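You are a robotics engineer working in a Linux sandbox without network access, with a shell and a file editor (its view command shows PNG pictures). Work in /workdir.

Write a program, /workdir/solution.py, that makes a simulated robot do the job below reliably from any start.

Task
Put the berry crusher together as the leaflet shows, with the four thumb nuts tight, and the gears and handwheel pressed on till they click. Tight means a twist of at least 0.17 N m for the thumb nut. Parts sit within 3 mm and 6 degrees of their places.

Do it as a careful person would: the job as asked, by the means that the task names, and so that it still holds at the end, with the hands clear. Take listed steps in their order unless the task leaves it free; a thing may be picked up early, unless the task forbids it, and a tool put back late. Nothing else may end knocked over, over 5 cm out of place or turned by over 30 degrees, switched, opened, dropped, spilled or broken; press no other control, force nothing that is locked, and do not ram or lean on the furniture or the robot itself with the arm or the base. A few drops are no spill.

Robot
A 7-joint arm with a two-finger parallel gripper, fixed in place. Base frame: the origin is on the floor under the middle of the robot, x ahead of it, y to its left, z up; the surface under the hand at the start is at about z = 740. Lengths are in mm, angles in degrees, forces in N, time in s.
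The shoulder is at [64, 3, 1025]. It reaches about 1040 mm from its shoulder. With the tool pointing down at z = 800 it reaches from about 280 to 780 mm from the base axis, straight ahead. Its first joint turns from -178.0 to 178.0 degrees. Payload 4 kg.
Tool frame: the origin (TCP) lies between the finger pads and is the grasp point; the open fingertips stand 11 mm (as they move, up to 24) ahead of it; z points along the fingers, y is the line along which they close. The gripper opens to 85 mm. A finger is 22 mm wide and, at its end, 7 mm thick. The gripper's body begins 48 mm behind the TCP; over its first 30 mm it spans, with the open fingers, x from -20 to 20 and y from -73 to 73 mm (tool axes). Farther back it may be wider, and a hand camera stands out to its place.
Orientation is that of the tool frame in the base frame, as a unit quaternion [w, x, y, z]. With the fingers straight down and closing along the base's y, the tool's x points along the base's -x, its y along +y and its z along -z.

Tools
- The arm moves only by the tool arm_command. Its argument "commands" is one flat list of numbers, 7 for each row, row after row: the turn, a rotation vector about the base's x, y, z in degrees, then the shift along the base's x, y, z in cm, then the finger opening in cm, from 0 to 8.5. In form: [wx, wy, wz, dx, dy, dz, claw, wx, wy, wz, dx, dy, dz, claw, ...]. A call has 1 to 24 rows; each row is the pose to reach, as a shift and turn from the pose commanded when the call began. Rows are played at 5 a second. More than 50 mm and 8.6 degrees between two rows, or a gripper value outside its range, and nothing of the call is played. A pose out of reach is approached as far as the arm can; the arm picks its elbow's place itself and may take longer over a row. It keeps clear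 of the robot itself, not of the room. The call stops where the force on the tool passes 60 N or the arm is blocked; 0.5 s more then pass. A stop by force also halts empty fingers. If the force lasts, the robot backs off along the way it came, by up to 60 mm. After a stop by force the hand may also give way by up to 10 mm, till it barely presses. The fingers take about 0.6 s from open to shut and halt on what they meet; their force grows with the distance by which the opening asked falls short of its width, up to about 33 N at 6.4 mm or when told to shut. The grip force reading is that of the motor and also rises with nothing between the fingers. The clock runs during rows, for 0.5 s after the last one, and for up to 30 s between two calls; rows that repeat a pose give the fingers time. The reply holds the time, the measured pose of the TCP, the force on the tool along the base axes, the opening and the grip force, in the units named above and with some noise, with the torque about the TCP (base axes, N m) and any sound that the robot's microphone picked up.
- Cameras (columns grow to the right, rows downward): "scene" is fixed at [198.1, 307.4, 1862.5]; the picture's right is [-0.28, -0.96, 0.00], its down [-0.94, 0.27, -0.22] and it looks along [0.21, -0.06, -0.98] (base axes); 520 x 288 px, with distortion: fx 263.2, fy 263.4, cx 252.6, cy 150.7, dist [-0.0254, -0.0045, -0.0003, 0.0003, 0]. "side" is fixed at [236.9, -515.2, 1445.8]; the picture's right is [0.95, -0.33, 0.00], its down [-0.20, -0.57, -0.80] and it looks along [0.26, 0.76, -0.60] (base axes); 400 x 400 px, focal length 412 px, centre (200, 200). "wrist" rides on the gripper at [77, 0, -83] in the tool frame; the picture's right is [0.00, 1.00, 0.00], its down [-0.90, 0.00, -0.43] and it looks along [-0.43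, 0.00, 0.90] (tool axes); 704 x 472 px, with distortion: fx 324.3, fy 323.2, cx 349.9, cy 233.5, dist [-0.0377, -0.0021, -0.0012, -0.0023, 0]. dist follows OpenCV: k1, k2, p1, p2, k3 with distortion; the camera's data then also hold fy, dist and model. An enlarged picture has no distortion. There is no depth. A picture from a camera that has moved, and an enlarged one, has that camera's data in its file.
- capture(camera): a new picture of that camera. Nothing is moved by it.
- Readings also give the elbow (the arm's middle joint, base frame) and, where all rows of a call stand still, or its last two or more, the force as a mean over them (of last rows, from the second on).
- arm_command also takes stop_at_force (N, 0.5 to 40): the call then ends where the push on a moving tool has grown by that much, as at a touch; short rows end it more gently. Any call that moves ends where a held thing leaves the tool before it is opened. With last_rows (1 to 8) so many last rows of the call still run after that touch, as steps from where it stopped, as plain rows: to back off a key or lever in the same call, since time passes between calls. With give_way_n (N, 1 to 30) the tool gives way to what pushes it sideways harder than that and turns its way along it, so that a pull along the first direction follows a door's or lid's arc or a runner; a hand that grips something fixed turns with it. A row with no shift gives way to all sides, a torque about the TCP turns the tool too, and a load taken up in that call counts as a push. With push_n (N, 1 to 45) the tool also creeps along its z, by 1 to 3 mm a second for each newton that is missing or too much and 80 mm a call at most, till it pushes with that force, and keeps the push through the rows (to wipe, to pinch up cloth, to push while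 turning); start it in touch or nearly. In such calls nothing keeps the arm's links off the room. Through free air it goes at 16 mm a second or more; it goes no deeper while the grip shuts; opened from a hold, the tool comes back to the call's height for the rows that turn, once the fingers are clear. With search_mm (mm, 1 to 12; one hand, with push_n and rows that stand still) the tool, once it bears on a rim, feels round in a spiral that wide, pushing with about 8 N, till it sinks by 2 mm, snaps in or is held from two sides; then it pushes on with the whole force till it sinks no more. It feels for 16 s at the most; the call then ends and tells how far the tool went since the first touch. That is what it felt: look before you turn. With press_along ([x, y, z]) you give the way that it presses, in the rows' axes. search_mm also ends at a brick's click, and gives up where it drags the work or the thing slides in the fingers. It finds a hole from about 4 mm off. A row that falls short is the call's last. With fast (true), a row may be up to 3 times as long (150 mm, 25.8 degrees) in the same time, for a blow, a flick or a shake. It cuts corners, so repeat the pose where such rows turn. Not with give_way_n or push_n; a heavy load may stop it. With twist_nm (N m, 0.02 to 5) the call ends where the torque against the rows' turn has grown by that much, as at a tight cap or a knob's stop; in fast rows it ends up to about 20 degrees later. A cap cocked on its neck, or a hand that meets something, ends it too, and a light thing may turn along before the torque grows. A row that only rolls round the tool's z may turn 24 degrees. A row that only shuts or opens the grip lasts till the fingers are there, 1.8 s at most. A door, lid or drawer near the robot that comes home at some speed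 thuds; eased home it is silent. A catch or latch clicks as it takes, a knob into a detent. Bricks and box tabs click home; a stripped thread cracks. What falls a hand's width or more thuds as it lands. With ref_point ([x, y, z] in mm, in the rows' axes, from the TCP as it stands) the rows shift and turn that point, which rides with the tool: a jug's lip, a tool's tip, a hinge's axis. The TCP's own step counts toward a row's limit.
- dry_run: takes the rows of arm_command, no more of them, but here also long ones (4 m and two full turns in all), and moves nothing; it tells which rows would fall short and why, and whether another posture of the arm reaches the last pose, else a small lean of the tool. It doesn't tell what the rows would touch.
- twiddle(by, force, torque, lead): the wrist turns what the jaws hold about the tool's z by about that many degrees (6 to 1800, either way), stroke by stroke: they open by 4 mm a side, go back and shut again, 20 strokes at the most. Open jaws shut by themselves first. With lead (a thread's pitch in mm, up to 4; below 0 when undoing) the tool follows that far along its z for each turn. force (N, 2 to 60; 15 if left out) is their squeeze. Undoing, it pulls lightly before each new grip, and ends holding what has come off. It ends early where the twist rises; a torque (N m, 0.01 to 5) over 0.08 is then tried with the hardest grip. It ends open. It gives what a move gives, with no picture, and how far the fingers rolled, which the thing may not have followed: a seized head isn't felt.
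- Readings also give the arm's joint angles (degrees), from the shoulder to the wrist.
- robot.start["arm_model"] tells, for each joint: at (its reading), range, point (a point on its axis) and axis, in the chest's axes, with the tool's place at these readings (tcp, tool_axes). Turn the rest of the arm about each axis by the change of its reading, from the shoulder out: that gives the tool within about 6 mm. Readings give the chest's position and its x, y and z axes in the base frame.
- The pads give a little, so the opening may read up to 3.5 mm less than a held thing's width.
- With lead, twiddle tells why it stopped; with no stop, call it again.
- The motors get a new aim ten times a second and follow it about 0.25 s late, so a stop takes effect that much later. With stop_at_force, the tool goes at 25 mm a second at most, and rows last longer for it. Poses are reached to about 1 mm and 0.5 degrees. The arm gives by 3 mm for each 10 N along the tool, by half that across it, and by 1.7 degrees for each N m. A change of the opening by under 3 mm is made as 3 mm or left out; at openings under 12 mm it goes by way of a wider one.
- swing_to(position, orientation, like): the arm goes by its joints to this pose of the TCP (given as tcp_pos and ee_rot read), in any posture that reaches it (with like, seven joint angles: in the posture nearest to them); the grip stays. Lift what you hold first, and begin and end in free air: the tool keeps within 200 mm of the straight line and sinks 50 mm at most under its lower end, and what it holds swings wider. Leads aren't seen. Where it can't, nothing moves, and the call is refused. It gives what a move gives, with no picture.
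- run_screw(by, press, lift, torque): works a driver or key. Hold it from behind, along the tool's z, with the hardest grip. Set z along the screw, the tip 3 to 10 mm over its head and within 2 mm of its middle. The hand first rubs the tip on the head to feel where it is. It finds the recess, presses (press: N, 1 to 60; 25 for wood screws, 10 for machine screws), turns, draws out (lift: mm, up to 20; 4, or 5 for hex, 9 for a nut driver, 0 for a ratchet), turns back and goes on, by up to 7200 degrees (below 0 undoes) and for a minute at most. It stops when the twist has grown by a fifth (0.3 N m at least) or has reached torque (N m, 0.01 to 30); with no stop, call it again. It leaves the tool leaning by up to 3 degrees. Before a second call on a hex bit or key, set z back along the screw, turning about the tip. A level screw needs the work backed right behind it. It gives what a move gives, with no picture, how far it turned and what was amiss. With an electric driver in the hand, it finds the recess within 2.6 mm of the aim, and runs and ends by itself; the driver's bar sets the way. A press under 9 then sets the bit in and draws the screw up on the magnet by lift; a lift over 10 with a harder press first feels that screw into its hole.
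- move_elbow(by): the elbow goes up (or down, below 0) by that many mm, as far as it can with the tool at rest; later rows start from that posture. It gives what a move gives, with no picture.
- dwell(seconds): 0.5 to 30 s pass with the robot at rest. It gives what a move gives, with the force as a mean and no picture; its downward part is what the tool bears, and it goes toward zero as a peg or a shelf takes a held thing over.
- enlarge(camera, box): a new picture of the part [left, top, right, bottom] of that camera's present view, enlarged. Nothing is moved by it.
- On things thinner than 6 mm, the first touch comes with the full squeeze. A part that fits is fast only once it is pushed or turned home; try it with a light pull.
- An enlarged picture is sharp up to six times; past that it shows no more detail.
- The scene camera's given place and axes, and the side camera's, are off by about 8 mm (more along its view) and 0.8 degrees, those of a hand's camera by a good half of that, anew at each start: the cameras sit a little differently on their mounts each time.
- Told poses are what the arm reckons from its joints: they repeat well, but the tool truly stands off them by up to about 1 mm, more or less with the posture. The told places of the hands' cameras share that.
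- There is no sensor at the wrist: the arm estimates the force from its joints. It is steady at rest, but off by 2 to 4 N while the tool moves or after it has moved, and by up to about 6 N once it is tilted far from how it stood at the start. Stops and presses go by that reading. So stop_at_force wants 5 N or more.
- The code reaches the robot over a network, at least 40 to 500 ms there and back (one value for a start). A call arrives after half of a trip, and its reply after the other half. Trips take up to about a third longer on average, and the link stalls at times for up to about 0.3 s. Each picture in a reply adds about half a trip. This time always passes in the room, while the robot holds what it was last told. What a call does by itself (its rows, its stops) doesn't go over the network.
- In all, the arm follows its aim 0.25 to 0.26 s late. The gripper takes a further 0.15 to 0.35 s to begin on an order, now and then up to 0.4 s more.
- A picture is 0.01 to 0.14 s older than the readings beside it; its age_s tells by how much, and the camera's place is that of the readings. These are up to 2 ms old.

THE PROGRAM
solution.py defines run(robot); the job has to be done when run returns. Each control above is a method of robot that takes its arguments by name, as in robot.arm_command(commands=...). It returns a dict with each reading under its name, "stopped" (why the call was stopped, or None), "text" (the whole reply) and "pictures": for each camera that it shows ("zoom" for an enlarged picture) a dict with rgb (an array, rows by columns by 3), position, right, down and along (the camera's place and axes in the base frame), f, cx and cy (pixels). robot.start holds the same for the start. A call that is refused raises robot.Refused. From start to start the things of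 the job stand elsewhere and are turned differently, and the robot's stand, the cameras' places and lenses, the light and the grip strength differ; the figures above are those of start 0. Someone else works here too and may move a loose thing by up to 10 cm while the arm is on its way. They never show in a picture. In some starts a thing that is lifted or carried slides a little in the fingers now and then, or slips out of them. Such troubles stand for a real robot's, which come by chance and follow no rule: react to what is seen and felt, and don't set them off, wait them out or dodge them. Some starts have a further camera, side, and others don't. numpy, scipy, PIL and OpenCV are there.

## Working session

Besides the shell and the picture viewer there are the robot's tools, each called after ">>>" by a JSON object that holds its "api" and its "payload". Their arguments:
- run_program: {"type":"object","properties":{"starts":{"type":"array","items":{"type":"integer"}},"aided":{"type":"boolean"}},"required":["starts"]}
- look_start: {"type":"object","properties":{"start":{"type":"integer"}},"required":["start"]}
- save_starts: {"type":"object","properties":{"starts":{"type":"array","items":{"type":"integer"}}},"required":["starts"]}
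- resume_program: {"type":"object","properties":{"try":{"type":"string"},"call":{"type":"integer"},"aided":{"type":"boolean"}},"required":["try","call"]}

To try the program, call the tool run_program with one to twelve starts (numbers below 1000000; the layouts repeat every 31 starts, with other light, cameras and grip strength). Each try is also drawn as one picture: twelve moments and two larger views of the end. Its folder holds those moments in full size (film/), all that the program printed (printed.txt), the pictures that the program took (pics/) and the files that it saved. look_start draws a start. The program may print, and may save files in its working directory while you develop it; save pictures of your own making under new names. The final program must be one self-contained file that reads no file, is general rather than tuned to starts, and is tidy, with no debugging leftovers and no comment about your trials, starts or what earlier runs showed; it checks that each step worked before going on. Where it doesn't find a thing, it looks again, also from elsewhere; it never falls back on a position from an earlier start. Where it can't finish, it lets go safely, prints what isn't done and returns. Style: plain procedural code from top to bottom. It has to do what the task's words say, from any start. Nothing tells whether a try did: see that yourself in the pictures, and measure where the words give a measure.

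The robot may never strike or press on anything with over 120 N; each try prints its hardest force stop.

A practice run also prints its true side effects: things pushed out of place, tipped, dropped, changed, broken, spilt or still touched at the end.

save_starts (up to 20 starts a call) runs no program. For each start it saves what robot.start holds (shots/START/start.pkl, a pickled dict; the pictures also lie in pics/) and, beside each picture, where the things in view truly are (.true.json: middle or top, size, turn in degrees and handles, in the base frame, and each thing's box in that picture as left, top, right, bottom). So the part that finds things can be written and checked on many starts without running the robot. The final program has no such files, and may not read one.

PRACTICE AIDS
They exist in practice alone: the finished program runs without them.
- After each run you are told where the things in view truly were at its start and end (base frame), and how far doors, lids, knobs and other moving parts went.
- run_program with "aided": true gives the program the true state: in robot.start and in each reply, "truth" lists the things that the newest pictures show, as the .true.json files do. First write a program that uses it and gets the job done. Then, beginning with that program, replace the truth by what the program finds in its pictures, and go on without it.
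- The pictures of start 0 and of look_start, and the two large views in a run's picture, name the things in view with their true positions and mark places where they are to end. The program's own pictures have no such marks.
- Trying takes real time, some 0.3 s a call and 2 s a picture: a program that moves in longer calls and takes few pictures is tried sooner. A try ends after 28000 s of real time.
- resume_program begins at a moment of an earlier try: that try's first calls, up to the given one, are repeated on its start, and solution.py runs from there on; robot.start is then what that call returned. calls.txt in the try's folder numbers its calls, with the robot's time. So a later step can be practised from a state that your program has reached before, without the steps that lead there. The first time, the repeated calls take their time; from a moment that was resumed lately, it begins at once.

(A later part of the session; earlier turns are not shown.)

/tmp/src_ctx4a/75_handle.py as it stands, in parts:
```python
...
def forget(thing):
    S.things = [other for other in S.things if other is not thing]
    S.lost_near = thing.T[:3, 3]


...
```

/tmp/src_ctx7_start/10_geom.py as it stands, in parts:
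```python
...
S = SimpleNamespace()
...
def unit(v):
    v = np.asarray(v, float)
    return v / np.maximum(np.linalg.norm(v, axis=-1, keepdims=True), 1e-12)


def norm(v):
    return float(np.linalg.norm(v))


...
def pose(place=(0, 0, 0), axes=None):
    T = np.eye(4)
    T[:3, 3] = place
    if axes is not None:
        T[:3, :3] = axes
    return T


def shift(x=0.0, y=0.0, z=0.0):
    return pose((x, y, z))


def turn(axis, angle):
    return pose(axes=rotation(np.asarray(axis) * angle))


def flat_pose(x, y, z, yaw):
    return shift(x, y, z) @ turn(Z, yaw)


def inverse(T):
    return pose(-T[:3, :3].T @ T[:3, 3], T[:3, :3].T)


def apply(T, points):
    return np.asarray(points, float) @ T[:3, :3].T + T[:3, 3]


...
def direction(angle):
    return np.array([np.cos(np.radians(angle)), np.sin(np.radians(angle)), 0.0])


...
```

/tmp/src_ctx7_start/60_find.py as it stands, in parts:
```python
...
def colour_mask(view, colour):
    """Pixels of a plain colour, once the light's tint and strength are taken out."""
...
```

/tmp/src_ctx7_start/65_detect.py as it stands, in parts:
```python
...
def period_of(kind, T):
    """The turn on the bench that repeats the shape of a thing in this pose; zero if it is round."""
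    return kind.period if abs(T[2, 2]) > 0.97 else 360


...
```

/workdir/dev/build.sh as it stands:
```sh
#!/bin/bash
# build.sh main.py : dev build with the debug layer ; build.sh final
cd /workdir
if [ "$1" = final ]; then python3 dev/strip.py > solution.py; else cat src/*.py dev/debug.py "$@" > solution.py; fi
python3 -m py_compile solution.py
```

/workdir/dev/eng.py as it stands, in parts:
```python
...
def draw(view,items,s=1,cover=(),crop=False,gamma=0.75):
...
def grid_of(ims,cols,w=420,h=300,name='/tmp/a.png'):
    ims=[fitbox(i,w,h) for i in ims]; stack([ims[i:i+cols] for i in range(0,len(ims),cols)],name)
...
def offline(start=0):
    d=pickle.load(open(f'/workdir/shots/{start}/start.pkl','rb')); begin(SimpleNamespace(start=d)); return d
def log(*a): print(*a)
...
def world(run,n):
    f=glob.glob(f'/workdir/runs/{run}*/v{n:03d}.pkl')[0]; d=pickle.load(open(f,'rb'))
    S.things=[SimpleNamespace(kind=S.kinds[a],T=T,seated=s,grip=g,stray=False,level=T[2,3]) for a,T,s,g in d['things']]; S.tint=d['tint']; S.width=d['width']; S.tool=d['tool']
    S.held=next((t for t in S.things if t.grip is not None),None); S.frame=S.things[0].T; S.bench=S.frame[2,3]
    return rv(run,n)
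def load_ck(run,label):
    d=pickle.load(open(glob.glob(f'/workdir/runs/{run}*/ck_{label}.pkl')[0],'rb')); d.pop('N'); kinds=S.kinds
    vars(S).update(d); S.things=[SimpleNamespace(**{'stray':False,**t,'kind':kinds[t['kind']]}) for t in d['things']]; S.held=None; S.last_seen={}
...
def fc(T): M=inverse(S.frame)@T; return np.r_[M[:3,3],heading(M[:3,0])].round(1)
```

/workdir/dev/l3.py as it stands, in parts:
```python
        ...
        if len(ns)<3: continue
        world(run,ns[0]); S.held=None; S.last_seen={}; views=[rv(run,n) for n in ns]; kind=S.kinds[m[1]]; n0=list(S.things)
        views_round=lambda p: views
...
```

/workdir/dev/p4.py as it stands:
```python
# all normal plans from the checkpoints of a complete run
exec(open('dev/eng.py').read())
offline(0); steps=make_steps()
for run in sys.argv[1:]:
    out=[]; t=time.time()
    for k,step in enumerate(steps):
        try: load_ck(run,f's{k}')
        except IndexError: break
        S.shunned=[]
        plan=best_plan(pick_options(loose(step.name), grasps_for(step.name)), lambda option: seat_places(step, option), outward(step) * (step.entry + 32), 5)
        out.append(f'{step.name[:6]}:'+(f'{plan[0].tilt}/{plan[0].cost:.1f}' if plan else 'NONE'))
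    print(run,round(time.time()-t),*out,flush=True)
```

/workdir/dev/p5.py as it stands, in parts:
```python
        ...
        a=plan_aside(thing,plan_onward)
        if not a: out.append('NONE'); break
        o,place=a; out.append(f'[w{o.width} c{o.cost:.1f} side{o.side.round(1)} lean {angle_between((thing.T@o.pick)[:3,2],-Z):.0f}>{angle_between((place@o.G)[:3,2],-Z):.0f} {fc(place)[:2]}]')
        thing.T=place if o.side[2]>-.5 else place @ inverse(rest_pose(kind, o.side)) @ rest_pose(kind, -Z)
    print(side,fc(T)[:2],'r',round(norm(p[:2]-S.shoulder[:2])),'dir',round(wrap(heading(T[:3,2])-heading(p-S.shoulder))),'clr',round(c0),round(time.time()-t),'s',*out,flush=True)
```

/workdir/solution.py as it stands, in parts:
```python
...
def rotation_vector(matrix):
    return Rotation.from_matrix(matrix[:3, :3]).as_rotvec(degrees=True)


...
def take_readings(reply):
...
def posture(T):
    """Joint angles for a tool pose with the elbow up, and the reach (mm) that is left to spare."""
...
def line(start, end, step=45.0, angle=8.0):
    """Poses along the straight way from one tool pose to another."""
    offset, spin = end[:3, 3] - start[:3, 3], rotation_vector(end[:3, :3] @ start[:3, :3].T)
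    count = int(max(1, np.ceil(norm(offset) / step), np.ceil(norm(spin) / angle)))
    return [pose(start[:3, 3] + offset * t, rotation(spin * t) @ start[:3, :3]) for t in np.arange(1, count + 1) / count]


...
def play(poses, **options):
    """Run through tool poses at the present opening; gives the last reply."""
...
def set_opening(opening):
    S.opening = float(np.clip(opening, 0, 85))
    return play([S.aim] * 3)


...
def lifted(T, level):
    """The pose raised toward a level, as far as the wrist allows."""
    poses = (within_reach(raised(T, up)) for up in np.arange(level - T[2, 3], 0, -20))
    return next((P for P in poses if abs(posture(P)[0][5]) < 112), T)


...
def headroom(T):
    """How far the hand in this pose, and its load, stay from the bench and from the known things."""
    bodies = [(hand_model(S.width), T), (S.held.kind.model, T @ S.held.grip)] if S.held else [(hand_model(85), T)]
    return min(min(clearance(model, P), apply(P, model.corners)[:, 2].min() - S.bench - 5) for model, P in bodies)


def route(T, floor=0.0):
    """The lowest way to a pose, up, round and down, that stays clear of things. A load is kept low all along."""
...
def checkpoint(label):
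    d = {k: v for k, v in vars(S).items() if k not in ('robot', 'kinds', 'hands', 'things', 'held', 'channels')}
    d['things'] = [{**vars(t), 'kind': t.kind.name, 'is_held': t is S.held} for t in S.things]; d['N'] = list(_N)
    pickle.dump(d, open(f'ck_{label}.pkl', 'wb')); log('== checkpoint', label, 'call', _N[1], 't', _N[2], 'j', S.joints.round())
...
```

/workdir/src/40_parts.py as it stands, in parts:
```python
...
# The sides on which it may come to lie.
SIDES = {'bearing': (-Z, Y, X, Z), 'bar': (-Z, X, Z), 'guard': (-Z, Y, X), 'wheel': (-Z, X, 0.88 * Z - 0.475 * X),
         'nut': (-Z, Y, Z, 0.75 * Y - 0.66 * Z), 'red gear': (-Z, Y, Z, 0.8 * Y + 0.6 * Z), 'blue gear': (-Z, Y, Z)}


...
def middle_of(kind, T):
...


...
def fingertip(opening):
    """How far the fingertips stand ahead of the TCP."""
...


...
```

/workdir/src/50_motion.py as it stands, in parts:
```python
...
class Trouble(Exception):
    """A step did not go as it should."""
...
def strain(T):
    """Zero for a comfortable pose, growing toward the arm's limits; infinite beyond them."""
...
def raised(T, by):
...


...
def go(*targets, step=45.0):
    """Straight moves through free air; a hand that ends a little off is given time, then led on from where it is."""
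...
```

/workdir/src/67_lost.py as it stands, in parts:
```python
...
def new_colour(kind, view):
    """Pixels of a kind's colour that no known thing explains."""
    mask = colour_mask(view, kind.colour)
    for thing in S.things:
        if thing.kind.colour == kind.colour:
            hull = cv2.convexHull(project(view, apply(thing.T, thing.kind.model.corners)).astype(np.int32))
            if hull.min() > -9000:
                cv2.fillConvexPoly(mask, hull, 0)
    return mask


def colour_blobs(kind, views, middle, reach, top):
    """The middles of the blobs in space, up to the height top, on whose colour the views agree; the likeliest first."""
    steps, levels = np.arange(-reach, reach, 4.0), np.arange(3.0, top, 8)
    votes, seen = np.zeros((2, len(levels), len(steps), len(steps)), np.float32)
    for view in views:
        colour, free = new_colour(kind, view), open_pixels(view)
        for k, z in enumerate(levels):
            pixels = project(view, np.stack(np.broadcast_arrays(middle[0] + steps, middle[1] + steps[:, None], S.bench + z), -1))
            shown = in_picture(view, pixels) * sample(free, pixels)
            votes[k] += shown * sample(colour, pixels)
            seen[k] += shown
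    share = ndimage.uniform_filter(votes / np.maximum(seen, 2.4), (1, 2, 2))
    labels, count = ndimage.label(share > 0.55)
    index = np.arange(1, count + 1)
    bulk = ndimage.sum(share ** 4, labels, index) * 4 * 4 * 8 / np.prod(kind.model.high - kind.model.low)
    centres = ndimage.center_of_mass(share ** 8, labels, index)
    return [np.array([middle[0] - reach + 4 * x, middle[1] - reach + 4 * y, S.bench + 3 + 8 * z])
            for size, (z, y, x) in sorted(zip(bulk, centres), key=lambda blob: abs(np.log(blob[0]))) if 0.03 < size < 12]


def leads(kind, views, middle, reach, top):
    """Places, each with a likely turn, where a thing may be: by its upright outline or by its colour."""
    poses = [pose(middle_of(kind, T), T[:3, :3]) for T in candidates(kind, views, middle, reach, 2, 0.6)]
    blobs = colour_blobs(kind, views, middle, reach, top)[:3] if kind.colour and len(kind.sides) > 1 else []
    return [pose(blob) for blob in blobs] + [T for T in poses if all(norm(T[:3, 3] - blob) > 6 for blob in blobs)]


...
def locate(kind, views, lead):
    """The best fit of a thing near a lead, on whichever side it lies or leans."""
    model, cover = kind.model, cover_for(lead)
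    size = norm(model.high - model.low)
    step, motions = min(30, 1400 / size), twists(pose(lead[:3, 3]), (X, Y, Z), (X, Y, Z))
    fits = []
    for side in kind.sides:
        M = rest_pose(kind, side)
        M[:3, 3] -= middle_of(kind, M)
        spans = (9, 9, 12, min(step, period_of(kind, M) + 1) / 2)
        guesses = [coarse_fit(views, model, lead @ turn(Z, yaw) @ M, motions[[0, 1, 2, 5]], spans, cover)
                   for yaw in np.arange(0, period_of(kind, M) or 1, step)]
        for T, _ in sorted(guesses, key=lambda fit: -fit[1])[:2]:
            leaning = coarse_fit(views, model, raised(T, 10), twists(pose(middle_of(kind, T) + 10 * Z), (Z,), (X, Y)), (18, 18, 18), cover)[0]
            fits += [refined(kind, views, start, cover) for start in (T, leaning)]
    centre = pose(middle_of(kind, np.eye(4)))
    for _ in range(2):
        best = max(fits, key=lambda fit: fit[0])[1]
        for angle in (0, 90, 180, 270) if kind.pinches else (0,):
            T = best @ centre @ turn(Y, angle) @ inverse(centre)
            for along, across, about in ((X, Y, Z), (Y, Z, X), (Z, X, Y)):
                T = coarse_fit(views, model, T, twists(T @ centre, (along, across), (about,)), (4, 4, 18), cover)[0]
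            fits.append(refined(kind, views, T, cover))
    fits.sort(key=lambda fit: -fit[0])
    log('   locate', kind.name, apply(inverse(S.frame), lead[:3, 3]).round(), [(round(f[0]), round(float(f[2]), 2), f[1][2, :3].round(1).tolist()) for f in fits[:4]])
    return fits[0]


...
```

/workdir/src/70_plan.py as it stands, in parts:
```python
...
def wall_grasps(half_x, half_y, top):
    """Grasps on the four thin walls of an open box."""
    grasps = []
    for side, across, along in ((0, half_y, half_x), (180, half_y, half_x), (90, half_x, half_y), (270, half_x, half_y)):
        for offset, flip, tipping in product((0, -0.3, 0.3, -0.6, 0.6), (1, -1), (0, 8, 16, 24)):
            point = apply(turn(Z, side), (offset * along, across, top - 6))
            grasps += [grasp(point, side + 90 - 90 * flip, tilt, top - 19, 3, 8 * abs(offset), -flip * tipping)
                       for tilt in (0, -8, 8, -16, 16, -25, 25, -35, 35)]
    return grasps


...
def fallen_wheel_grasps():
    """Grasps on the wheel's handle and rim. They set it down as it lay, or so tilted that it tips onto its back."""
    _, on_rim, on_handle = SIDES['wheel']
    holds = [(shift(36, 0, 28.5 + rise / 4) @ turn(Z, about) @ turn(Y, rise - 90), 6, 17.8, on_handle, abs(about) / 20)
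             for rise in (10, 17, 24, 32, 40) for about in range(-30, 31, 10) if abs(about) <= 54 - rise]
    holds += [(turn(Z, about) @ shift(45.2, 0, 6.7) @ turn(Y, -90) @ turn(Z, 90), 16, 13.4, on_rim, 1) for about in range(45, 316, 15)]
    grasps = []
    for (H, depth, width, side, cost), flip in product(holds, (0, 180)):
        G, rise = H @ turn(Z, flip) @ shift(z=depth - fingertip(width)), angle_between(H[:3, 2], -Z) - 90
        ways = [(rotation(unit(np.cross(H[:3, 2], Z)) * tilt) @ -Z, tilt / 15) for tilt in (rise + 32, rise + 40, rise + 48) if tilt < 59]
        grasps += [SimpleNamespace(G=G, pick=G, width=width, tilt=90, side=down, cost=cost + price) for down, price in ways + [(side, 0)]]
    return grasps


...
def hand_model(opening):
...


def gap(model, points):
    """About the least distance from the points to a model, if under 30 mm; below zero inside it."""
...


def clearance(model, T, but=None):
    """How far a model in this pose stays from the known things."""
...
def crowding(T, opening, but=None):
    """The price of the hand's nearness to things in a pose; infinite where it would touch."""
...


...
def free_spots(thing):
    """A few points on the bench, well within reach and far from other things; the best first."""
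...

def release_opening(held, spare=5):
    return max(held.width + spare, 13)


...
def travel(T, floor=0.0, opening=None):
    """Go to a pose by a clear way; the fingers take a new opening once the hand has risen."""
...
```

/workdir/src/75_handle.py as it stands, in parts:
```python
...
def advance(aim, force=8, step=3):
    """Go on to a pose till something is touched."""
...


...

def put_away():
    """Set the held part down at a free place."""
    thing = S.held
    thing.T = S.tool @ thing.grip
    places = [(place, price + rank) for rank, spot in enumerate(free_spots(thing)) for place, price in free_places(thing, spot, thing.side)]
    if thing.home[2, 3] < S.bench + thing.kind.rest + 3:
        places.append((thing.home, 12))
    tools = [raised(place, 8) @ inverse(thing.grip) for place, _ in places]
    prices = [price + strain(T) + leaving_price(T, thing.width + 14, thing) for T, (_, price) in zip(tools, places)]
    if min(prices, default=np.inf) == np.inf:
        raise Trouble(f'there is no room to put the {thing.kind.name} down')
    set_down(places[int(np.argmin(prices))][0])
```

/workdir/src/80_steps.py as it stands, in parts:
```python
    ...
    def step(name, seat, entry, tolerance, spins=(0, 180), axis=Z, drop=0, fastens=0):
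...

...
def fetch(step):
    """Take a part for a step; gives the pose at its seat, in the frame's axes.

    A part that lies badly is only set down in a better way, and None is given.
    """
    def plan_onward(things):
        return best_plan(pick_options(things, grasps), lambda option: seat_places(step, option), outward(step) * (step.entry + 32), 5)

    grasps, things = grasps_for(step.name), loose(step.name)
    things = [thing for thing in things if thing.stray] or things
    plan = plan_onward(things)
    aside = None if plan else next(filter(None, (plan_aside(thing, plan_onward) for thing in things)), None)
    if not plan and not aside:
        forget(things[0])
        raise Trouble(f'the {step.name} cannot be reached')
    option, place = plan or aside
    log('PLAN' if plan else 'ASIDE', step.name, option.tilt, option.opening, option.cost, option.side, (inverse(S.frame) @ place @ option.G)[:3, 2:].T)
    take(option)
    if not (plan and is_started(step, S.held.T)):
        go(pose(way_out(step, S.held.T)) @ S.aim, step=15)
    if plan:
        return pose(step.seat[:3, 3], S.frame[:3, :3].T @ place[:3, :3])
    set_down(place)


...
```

```bash
cd /workdir && python3 - <<'E'
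def sub(f,a,b):
    s=open(f).read(); assert s.count(a)==1,(f,a,s.count(a)); open(f,'w').write(s.replace(a,b))
f='src/70_plan.py'
sub(f,'''    holds = [(shift(36, 0, 28.5 + rise / 4) @ turn(Z, about) @ turn(Y, rise - 90), 6, 17.8, on_handle, abs(about) / 20)
             for rise in (10, 17, 24, 32, 40) for about in range(-30, 31, 10) if abs(about) <= 54 - rise]
''','''    holds = [(shift(36, 0, 29 + rise / 5) @ turn(Z, about) @ turn(Y, rise - 90) @ shift(max(0, rise - 30) / 5), 6, 17.8, on_handle, abs(about) / 20)
             for rise in (10, 17, 24, 32, 40, 48) for about in range(-30, 31, 10) if abs(about) <= 54 - rise]
''')
sub(f,'''def release_opening(held''','''def plan_shove(thing, opening):
    """The hand's pose behind a thing and the move that pushes it nearest to a free place; None where there is no room."""
    model, hand, spots = thing.kind.model, hand_model(opening), free_spots(thing)
    points, middle = apply(thing.T, model.points), middle_of(thing.kind, thing.T)
    room, best, least = min(clearance(model, thing.T, thing), 4) - 1, None, np.inf
    for bearing, roll in product(range(0, 360, 15), (0, 180)):
        way, T = direction(bearing), flat_pose(*middle[:2], points[:, 2].min() + 3 + fingertip(opening), bearing + roll) @ turn(X, 180)
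        behind = (pose(-way * back) @ T for back in range(150, 0, -2))
        T = next((P for P in behind if gap(hand, apply(inverse(P), points)) < 6), None)
        if T is None or max(strain(raised(T, up)) + crowding(raised(T, up), opening, thing) for up in (0, 30, 60, 90)) == np.inf:
            continue
        for length in range(15, 121, 15):
            P, moved = pose(way * length) @ T, pose(way * length) @ thing.T
            if strain(P) + crowding(P, opening, thing) == np.inf or clearance(model, moved, thing) < room:
                break
            left = min((norm((middle + way * length)[:2] - spot) + 20 * rank for rank, spot in enumerate(spots)), default=np.inf)
            if left < least and length > 15:
                best, least = (T, way * length), left
    return best


def release_opening(held''')
f='src/75_handle.py'
sub(f,'''def put_away():''','''def shove(thing):
    """Push a thing that cannot be gripped where it lies toward a free place; it then has to be found anew."""
    opening = min(norm(thing.kind.model.high - thing.kind.model.low) / 4, 30)
    plan = plan_shove(thing, opening)
    log('SHOVE', thing.kind.name, plan and (apply(inverse(S.frame), plan[0][:3, 3]), S.frame[:3, :3].T @ plan[1]))
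    if plan is None:
        forget(thing)
        raise Trouble(f'the {thing.kind.name} cannot be reached')
    start, move = plan
    travel(raised(start, 90), opening=opening)
    if not advance(start, step=6)['stopped']:
        advance(pose(move) @ start, 14, 5)
    thing.T = pose((S.tool - start)[:3, 3] * (1, 1, 0)) @ thing.T
    forget(thing)
    back = pose(-5 * unit(move)) @ S.aim
    go(back, raised(back, 90), step=15)


def put_away():''')
f='src/80_steps.py'
sub(f,'''        forget(things[0])
        raise Trouble(f'the {step.name} cannot be reached')
''','''        return shove(things[0])
''')
sub(f,'''    A part that lies badly is only set down in a better way, and None is given.''','''    A part that lies badly is only set down in a better way or pushed to a better place, and None is given.''')
f='dev/p5.py'
sub(f,'''        if not a: out.append('NONE'); break
''','''        if not a:
            sh=plan_shove(thing,30)
            if not sh: out.append('NONE'); break
            out.append(f'shove {S.frame[:3,:3].T@sh[1]}'); thing.T=pose(sh[1])@thing.T; continue
''')
E
python3 - <<'E'
exec(open('/workdir/dev/eng.py').read())
offline(0)
gs=fallen_wheel_grasps(); print(len(gs)); pts=S.kinds['wheel'].model; seen=set()
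for g in gs:
    d=min(gap(hand_model(g.width+16), apply(inverse(g.G), pts.points)), gap(pts, apply(g.G,hand_model(g.width+16).points)))
    d2=min(gap(hand_model(g.width+4), apply(inverse(g.G), pts.points)), gap(pts, apply(g.G,hand_model(g.width+4).points)))
    if (d<2 or d2<1.5) and (k:=tuple(g.G[:3,2].round(2))) not in seen: seen.add(k); print('touch',g.width,g.G[:3,2],round(d,1),round(d2,1))
E
(timeout 550 python3 dev/p5.py 022_start43 1 20 > /tmp/p5a.txt 2>&1 & timeout 550 python3 dev/p5.py 022_start36 2 20 > /tmp/p5b.txt 2>&1; wait); cat /tmp/p5a.txt /tmp/p5b.txt | grep -E "NONE|shove|Error|line" | cut -c20-280
```

```text
296
touch 17.8 [-0.8   0.29  0.53] 3.0 1.4
touch 17.8 [-0.84  0.15  0.53] 3.8 1.4
touch 17.8 [-0.85  0.    0.53] 5.1 1.4
touch 17.8 [-0.84 -0.15  0.53] 3.8 1.4
touch 17.8 [-0.8  -0.29  0.53] 3.0 1.4
touch 17.8 [-0.67  0.    0.74] 2.5 1.5
 [ 155.2 -116.5] r 454 dir 68 clr 7 22 s shove [42.29 42.56  0.  ] shove [25.93 15.08  0.  ] [w17.8 c0.0 side[-0.5  0.   0.9] lean 14>14 [226.9 -58.6]] [w17.8 c2.8 side[-0.7  0.  -0.7] lean 52>58 [233.3 -73.3]] direct tilt -22 lean 22
 [173.8 -22.9] r 533 dir 149 clr 18 11 s shove [ -7.67 -29.     0.  ] [w17.8 c1.0 side[-0.5  0.   0.9] lean 32>32 [233.  -58.6]] [w17.8 c4.3 side[-0.7  0.3 -0.7] lean 47>58 [234.3 -73. ]] direct tilt -22 lean 22
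 [315.3  43.4] r 678 dir 1 clr 30 8 s shove [-90.    -0.29   0.  ] shove [   0.38 -120.      0.  ] [w17.8 c0.0 side[-0.5  0.   0.9] lean 14>14 [226.9 -58.6]] [w17.8 c2.8 side[-0.7  0.  -0.7] lean 52>58 [233.3 -73.3]] direct tilt -22 lean 22
 [138.3  75.8] r 636 dir 36 clr 7 18 s shove [  7.86 -28.95   0.  ] shove [  0.1 -30.    0. ] shove [-14.92 -26.03   0.  ] NONE
 [160.2  18.8] r 579 dir 83 clr 3 9 s NONE
 [230.6   6.7] r 589 dir 110 clr 30 11 s shove [ 19.38 -72.45   0.  ] [w17.8 c5.2 side[-0.7  0.4 -0.6] lean 43>58 [244.4 -71.5]] direct tilt 22 lean 22
 [ 128.7 -197. ] r 373 dir 52 clr 30 13 s shove [84.89 84.81  0.  ] [w17.8 c0.0 side[-0.5  0.   0.9] lean 22>22 [226.9 -78.6]] [w17.8 c2.8 side[-0.7  0.  -0.7] lean 52>58 [233.3 -73.3]] direct tilt -22 lean 22
```

```bash
cd /workdir && cat > /tmp/dbg.py <<'E'
exec(open('/workdir/dev/eng.py').read())
offline(0); ims=[]
for run,ns in (('022_start43',(22,23,24)),('022_start36',(11,12,16))):
    for n in ns:
        v=world(run,n); r,g,b=np.moveaxis((v.tone+3)/S.tint,-1,0)
        m=colour_mask(v,'beige'); im=draw(v,[]); o=im.copy(); o[m==0]=(o[m==0]*0.5+(127,0,127)).astype(np.uint8); ims+= [im,o]
grid_of(ims,4,440,300)
E
python3 /tmp/dbg.py
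```

```text
(no output)
```

View /tmp/a.png

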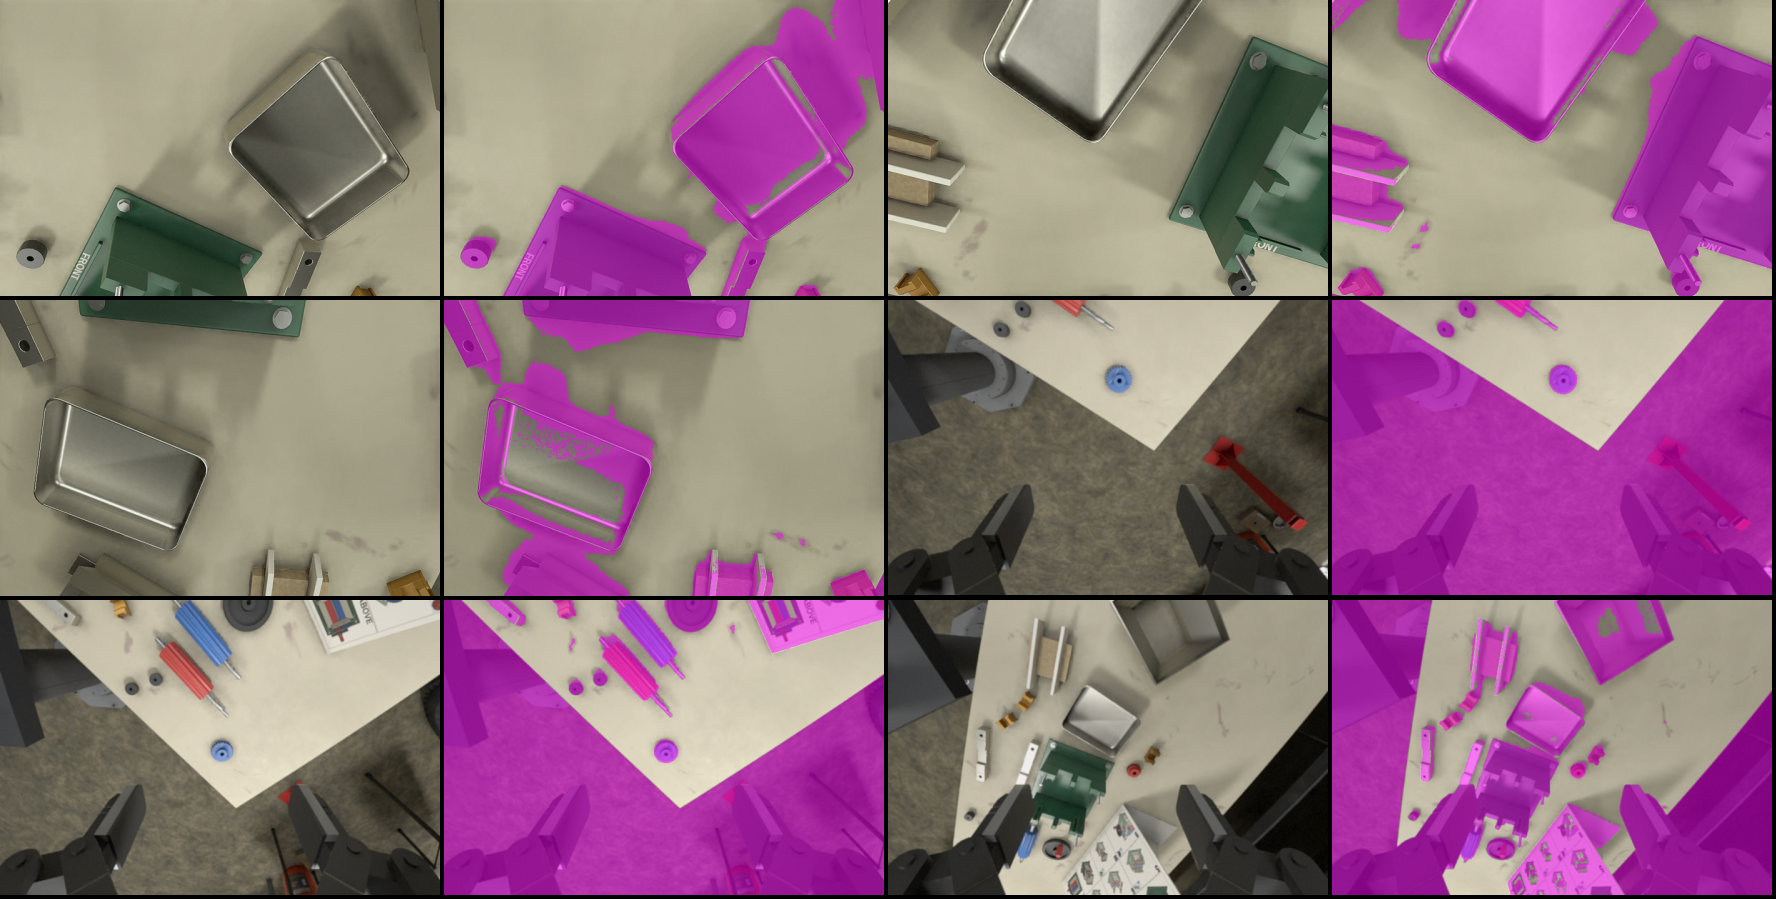

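```bash
cd /workdir && python3 - <<'E'
def sub(f,a,b):
    s=open(f).read(); assert s.count(a)==1,(f,a,s.count(a)); open(f,'w').write(s.replace(a,b))
f='src/40_parts.py'
sub(f,''''guard': (-Z, Y, X), 'wheel': (-Z, X, 0.88 * Z - 0.475 * X),
''',''''guard': (-Z, Y, X), 'wheel': (-Z, X, 0.88 * Z - 0.475 * X),
         'pan': (-Z, X, Y, Z), 'hopper': (-Z, X + 0.056 * Z, 0.913 * Y - 0.407 * Z, Z),
''')
f='src/70_plan.py'
sub(f,'''                       for tilt in (0, -8, 8, -16, 16, -25, 25, -35, 35)]''','''                       for tilt in (0, -8, 8, -16, 16, -25, 25, -35, 35) + (-45, 45, -55, 55) * (offset == 0)]''')
f='src/67_lost.py'
sub(f,'''    """Pixels of a kind's colour that no known thing explains."""
    mask = colour_mask(view, kind.colour)
    for thing in S.things:
        if thing.kind.colour == kind.colour:
''','''    """Pixels of a kind's colour (for bare metal, any but the bench's) that no known thing explains."""
    mask = colour_mask(view, kind.colour) if kind.colour else 1 - colour_mask(view, 'beige')
    for thing in S.things:
        if kind.colour in (None, thing.kind.colour):
''')
sub(f,'''    share = ndimage.uniform_filter(votes / np.maximum(seen, 2.4), (1, 2, 2))
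''','''    bench = cv2.fillConvexPoly(np.zeros(votes.shape[1:], np.uint8), ((S.used_bench - middle[:2] + reach) / 4).astype(np.int32), 1)
    share = ndimage.uniform_filter(votes / np.maximum(seen, 2.4), (1, 2, 2)) * ndimage.maximum_filter(bench, 31 if kind.colour is None else 101)
''')
sub(f,'''[:3] if kind.colour and len(kind.sides) > 1 else []''','''[:3] if len(kind.sides) > 1 else []''')
sub(f,'''        spans = (9, 9, 12, min(step, period_of(kind, M) + 1) / 2)
''','''        spans = (*np.array([9, 9, 12]) * (2.4 if kind.name in ('pan', 'hopper') else 1), min(step, period_of(kind, M) + 1) / 2)
''')
E
grep -n "bench = cv2" src/67_lost.py; timeout 500 python3 dev/l3.py bar 1 2 3 4 5 6 7 8 2>&1 | cut -c1-220
```

```text
25:    bench = cv2.fillConvexPoly(np.zeros(votes.shape[1:], np.uint8), ((S.used_bench - middle[:2] + reach) / 4).astype(np.int32), 1)
Traceback (most recent call last):
  File "/workdir/dev/l3.py", line 20, in <module>
    inspect(kind,G,FOUND)
    ~~~~~~~^^^^^^^^^^^^^^
  File "/workdir/src/67_lost.py", line 151, in inspect
    identify(kind, views, guess, enough)
    ~~~~~~~~^^^^^^^^^^^^^^^^^^^^^^^^^^^^
  File "/workdir/src/67_lost.py", line 118, in identify
    for lead in [None] + leads(kind, views, middle, 150, 150) + [pose(middle)]:
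                         ~~~~~^^^^^^^^^^^^^^^^^^^^^^^^^^^^^^^
  File "/workdir/src/67_lost.py", line 38, in leads
    blobs = colour_blobs(kind, views, middle, reach, top)[:3] if len(kind.sides) > 1 else []
            ~~~~~~~~~~~~^^^^^^^^^^^^^^^^^^^^^^^^^^^^^^^^^
  File "/workdir/src/67_lost.py", line 25, in colour_blobs
    bench = cv2.fillConvexPoly(np.zeros(votes.shape[1:], np.uint8), ((S.used_bench - middle[:2] + reach) / 4).astype(np.int32), 1)
                                                                      ^^^^^^^^^^^^
AttributeError: 'types.SimpleNamespace' object has no attribute 'used_bench'
```

```bash
cd /workdir && python3 - <<'E'
def sub(f,a,b):
    s=open(f).read(); assert s.count(a)==1,(f,a,s.count(a)); open(f,'w').write(s.replace(a,b))
f='src/67_lost.py'
sub(f,'''    bench = cv2.fillConvexPoly(np.zeros(votes.shape[1:], np.uint8), ((S.used_bench - middle[:2] + reach) / 4).astype(np.int32), 1)
    share = ndimage.uniform_filter(votes / np.maximum(seen, 2.4), (1, 2, 2)) * ndimage.maximum_filter(bench, 31 if kind.colour is None else 101)
''','''    share = ndimage.uniform_filter(votes / np.maximum(seen, 2.4), (1, 2, 2))
    if not kind.colour:
        outline = ((S.used_bench - middle[:2] + reach) / 4).astype(np.int32)
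        share *= ndimage.maximum_filter(cv2.fillConvexPoly(np.zeros(share.shape[1:], np.uint8), outline, 1), 21)
''')
sub('dev/l3.py','''        world(run,ns[0]);''','''        load_ck(run,'s0'); world(run,ns[0]);''')
E
(timeout 560 python3 dev/l3.py bar 1 2 3 4 > /tmp/l3a.txt 2>&1 & timeout 560 python3 dev/l3.py bar 5 6 7 8 > /tmp/l3b.txt 2>&1; wait); cat /tmp/l3a.txt /tmp/l3b.txt | cut -c1-220
```

```text
021_start1 102 bar 13 s ['FOUND bar [ -81.2  -120.66    9.8 ] [-1.  0.  0.] 0.76'] there [0.43, 0.79, 0.86, 0.92]
021_start2 174 bar 32 s ['FOUND bar [ 123.4  -220.05   11.  ] [ 0.  0. -1.] 0.92', 'FOUND red gear [  96.57 -245.03   10.2 ] [0. 0. 1.] 0.88'] there [0.2, 0.91, 0.97]
021_start3 77 bar 13 s ['FOUND bar [-178.13   33.68   11.  ] [0. 0. 1.] 0.86'] there [0.76, 0.89]
021_start4 56 bar 17 s ['FOUND bar [  71.98 -172.63    9.8 ] [-1.  0.  0.] 0.86'] there [0.91, 0.85, 0.92, 0.96, 0.97]
021_start5 82 bar 17 s ['FOUND bar [ 205.88 -192.47    9.8 ] [-1.  0.  0.] 0.75', 'FOUND nut [ 273.41 -220.59    9.4 ] [0. 0. 1.] 0.98'] there [0.81, 0.84, 0.94, 0.21]
021_start6 137 bar 15 s ['FOUND bar [ 144.68 -126.27   30.33] [-0.    0.27  0.96] 0.93'] there [0.8, 0.92]
021_start7 86 bar 23 s ['FOUND bar [   9.83 -234.19   11.  ] [0. 0. 1.] 0.92'] there [0.89, 0.91, 0.97, 0.97, 0.98]
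021_start8 56 bar 69 s ['FOUND bar [ -35.69 -160.74    9.8 ] [-1.  0.  0.] 0.74'] there [0.84, 0.86, 0.89, 0.91]
```

```bash
cd /workdir && cat > dev/t6.py <<'E'
# whole assembly with drops injected on the way to the seat
_travel, _insert, _fit_part, _survey, _leave = travel, insert, fit_part, survey, leave
_DROPS = {}; _ARMED = []
def survey():
    global _RNG
    _survey(); checkpoint('s0'); _RNG = np.random.default_rng(int(abs(S.frame[0, 3]) * 7) + 3)
    _DROPS.update({'wheel': 2, 'hopper': 2, str(_RNG.choice(['pan', 'blue roller', 'red roller', 'pan', 'none', 'red gear'])): 1})
def insert(step, place):
    if _DROPS.get(step.name):
        _DROPS[step.name] -= 1; _ARMED.append(step.name)
    _insert(step, place)
def travel(T, floor=0.0, opening=None):
    if not (_ARMED and S.held): return _travel(T, floor, opening)
    name = _ARMED.pop(); poses = [S.aim]
    for P in route(T): poses += line(poses[-1], P, 25)
    n = int(len(poses) * _RNG.uniform(0.5, 1.0)); n = max(n, 3)
    rows = poses[1:n + 3] + [poses[min(n + 2, len(poses) - 1)]]
    first = max(0, n - 12)
    if first: play(rows[:first])
    claws = [0.0 if i < n - 2 else (S.held.width + 14) / 10 for i in range(len(rows))]
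    cmd = [[*rotation_vector(P[:3, :3] @ S.aim[:3, :3].T), *(P[:3, 3] - S.aim[:3, 3]) / 10, c] for P, c in list(zip(rows, claws))[first:]]
    take_readings(S.robot.arm_command(commands=np.round(cmd, 4).ravel().tolist()))
    S.aim = S.tool; S.opening = S.held.width + 14
    log('## DROP', name, 'natural', apply(inverse(S.frame), (S.tool @ S.held.grip)[:3, 3]), n, len(poses))
    raise Trouble('injected')
def fit_part(step):
    try:
        _fit_part(step); log('## OK', step.name) if step.name in _DROPS else None
    except Hopeless as e:
        log('## FAILED', step.name, e); print('failed', step.name, e)
        if step.name != 'wheel': raise
        if S.held: set_opening(60); S.held = None
    checkpoint(f's{sum(t.seated for t in S.things)-1}')
def leave(step):
    import resource; log('END', step and step.name, 'rss', resource.getrusage(resource.RUSAGE_SELF).ru_maxrss//1024); _leave(step)
E
dev/build.sh dev/t6.py && (timeout 500 python3 dev/p4.py 022_start8 022_start36 > /tmp/a.txt & timeout 500 python3 dev/p4.py 022_start0 022_start34 >/tmp/b.txt; wait; cat /tmp/a.txt /tmp/b.txt); python3 - <<'E'
exec(open('/workdir/dev/eng.py').read())
offline(0); load_ck('022_start8','s18'); print(S.joints, posture(S.aim)[0])
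for lv in (100,140,200,300,400):
    P=lifted(S.aim,S.bench+lv); print(lv,fc(P),P[:3,2],posture(P)[0],headroom(P))
print(fc(S.aim),S.aim[:3,2],[round(headroom(P)) for P in line(S.aim,lifted(S.aim,S.bench+250),20)])
E
python3 -m pyflakes solution.py 2>/dev/null | head
```

```text
022_start8 26 pan:0/0.0 bearin:0/0.0 bearin:0/0.0 bearin:0/0.0 bearin:0/0.0 blue r:0/0.0 red ro:-8/1.0 guard:0/0.0 guard:0/0.0 bar:0/0.0 bar:-8/1.3 nut:0/0.0 nut:0/0.0 nut:0/0.0 nut:0/0.0 blue g:-22/0.9 red ge:-22/0.9 wheel:-22/0.9 hopper:0/0.0
022_start36 44 pan:0/0.0 bearin:0/0.0 bearin:0/0.0 bearin:0/0.0 bearin:-8/0.3 blue r:0/0.0 red ro:0/0.0 guard:0/0.0 guard:0/0.0 bar:0/1.0 bar:-8/5.6 nut:0/0.0 nut:0/0.0 nut:0/0.0 nut:NONE blue g:-22/0.9 red ge:22/0.9 wheel:22/0.9 hopper:0/0.0
022_start0 24 pan:0/0.0 bearin:0/0.0 bearin:0/0.0 bearin:0/0.0 bearin:-16/0.6 blue r:0/0.0 red ro:8/1.0 guard:0/0.0 guard:0/0.0 bar:0/0.0 bar:16/0.6 nut:0/0.0 nut:0/0.0 nut:0/0.0 nut:0/0.0 blue g:-22/0.9 red ge:-22/0.9 wheel:30/1.2 hopper:0/0.0
022_start34 23 pan:8/0.3 bearin:0/0.0 bearin:0/0.0 bearin:0/0.0 bearin:8/1.2 blue r:0/0.0 red ro:16/2.0 guard:0/0.0 guard:0/0.0 bar:0/0.0 bar:0/0.0 nut:0/0.0 nut:0/0.0 nut:0/0.0 nut:0/0.0 blue g:-22/0.9 red ge:22/0.9 wheel:-22/0.9 hopper:0/0.0
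[-16.2  83.5 -25.1  38.1 -34.  105.6  -7.9] [ -9.35  81.2    0.    39.02 -55.33 112.12  -0.81]
100 [194.9 -40.1 109.   59.6] [-0.46  0.85 -0.27] [ -9.35  81.2    0.    39.02 -55.33 112.12  -0.81] 30.0
140 [199.8 -31.9 140.   56.8] [-0.43  0.86 -0.29] [ -9.35  77.2    0.    40.96 -56.02 111.    -2.64] 30.0
200 [206.3 -20.8 200.   53.5] [-0.39  0.87 -0.32] [ -9.35  71.17   0.    41.9  -57.9  111.    -7.3 ] 30.0
300 [221.3   6.2 300.   47.2] [-0.29  0.89 -0.34] [ -9.35  64.3    0.    36.95 -63.17 111.   -18.88] 30.0
400 [234.   36.3 400.   43.3] [-0.19  0.93 -0.31] [ -9.35  62.59   0.    24.51 -71.99 111.   -34.69] 30.0
[194.9 -40.1 109.   59.6] [-0.46  0.85 -0.27] [30, 30, 30, 30, 30, 30, 30, 30]
```

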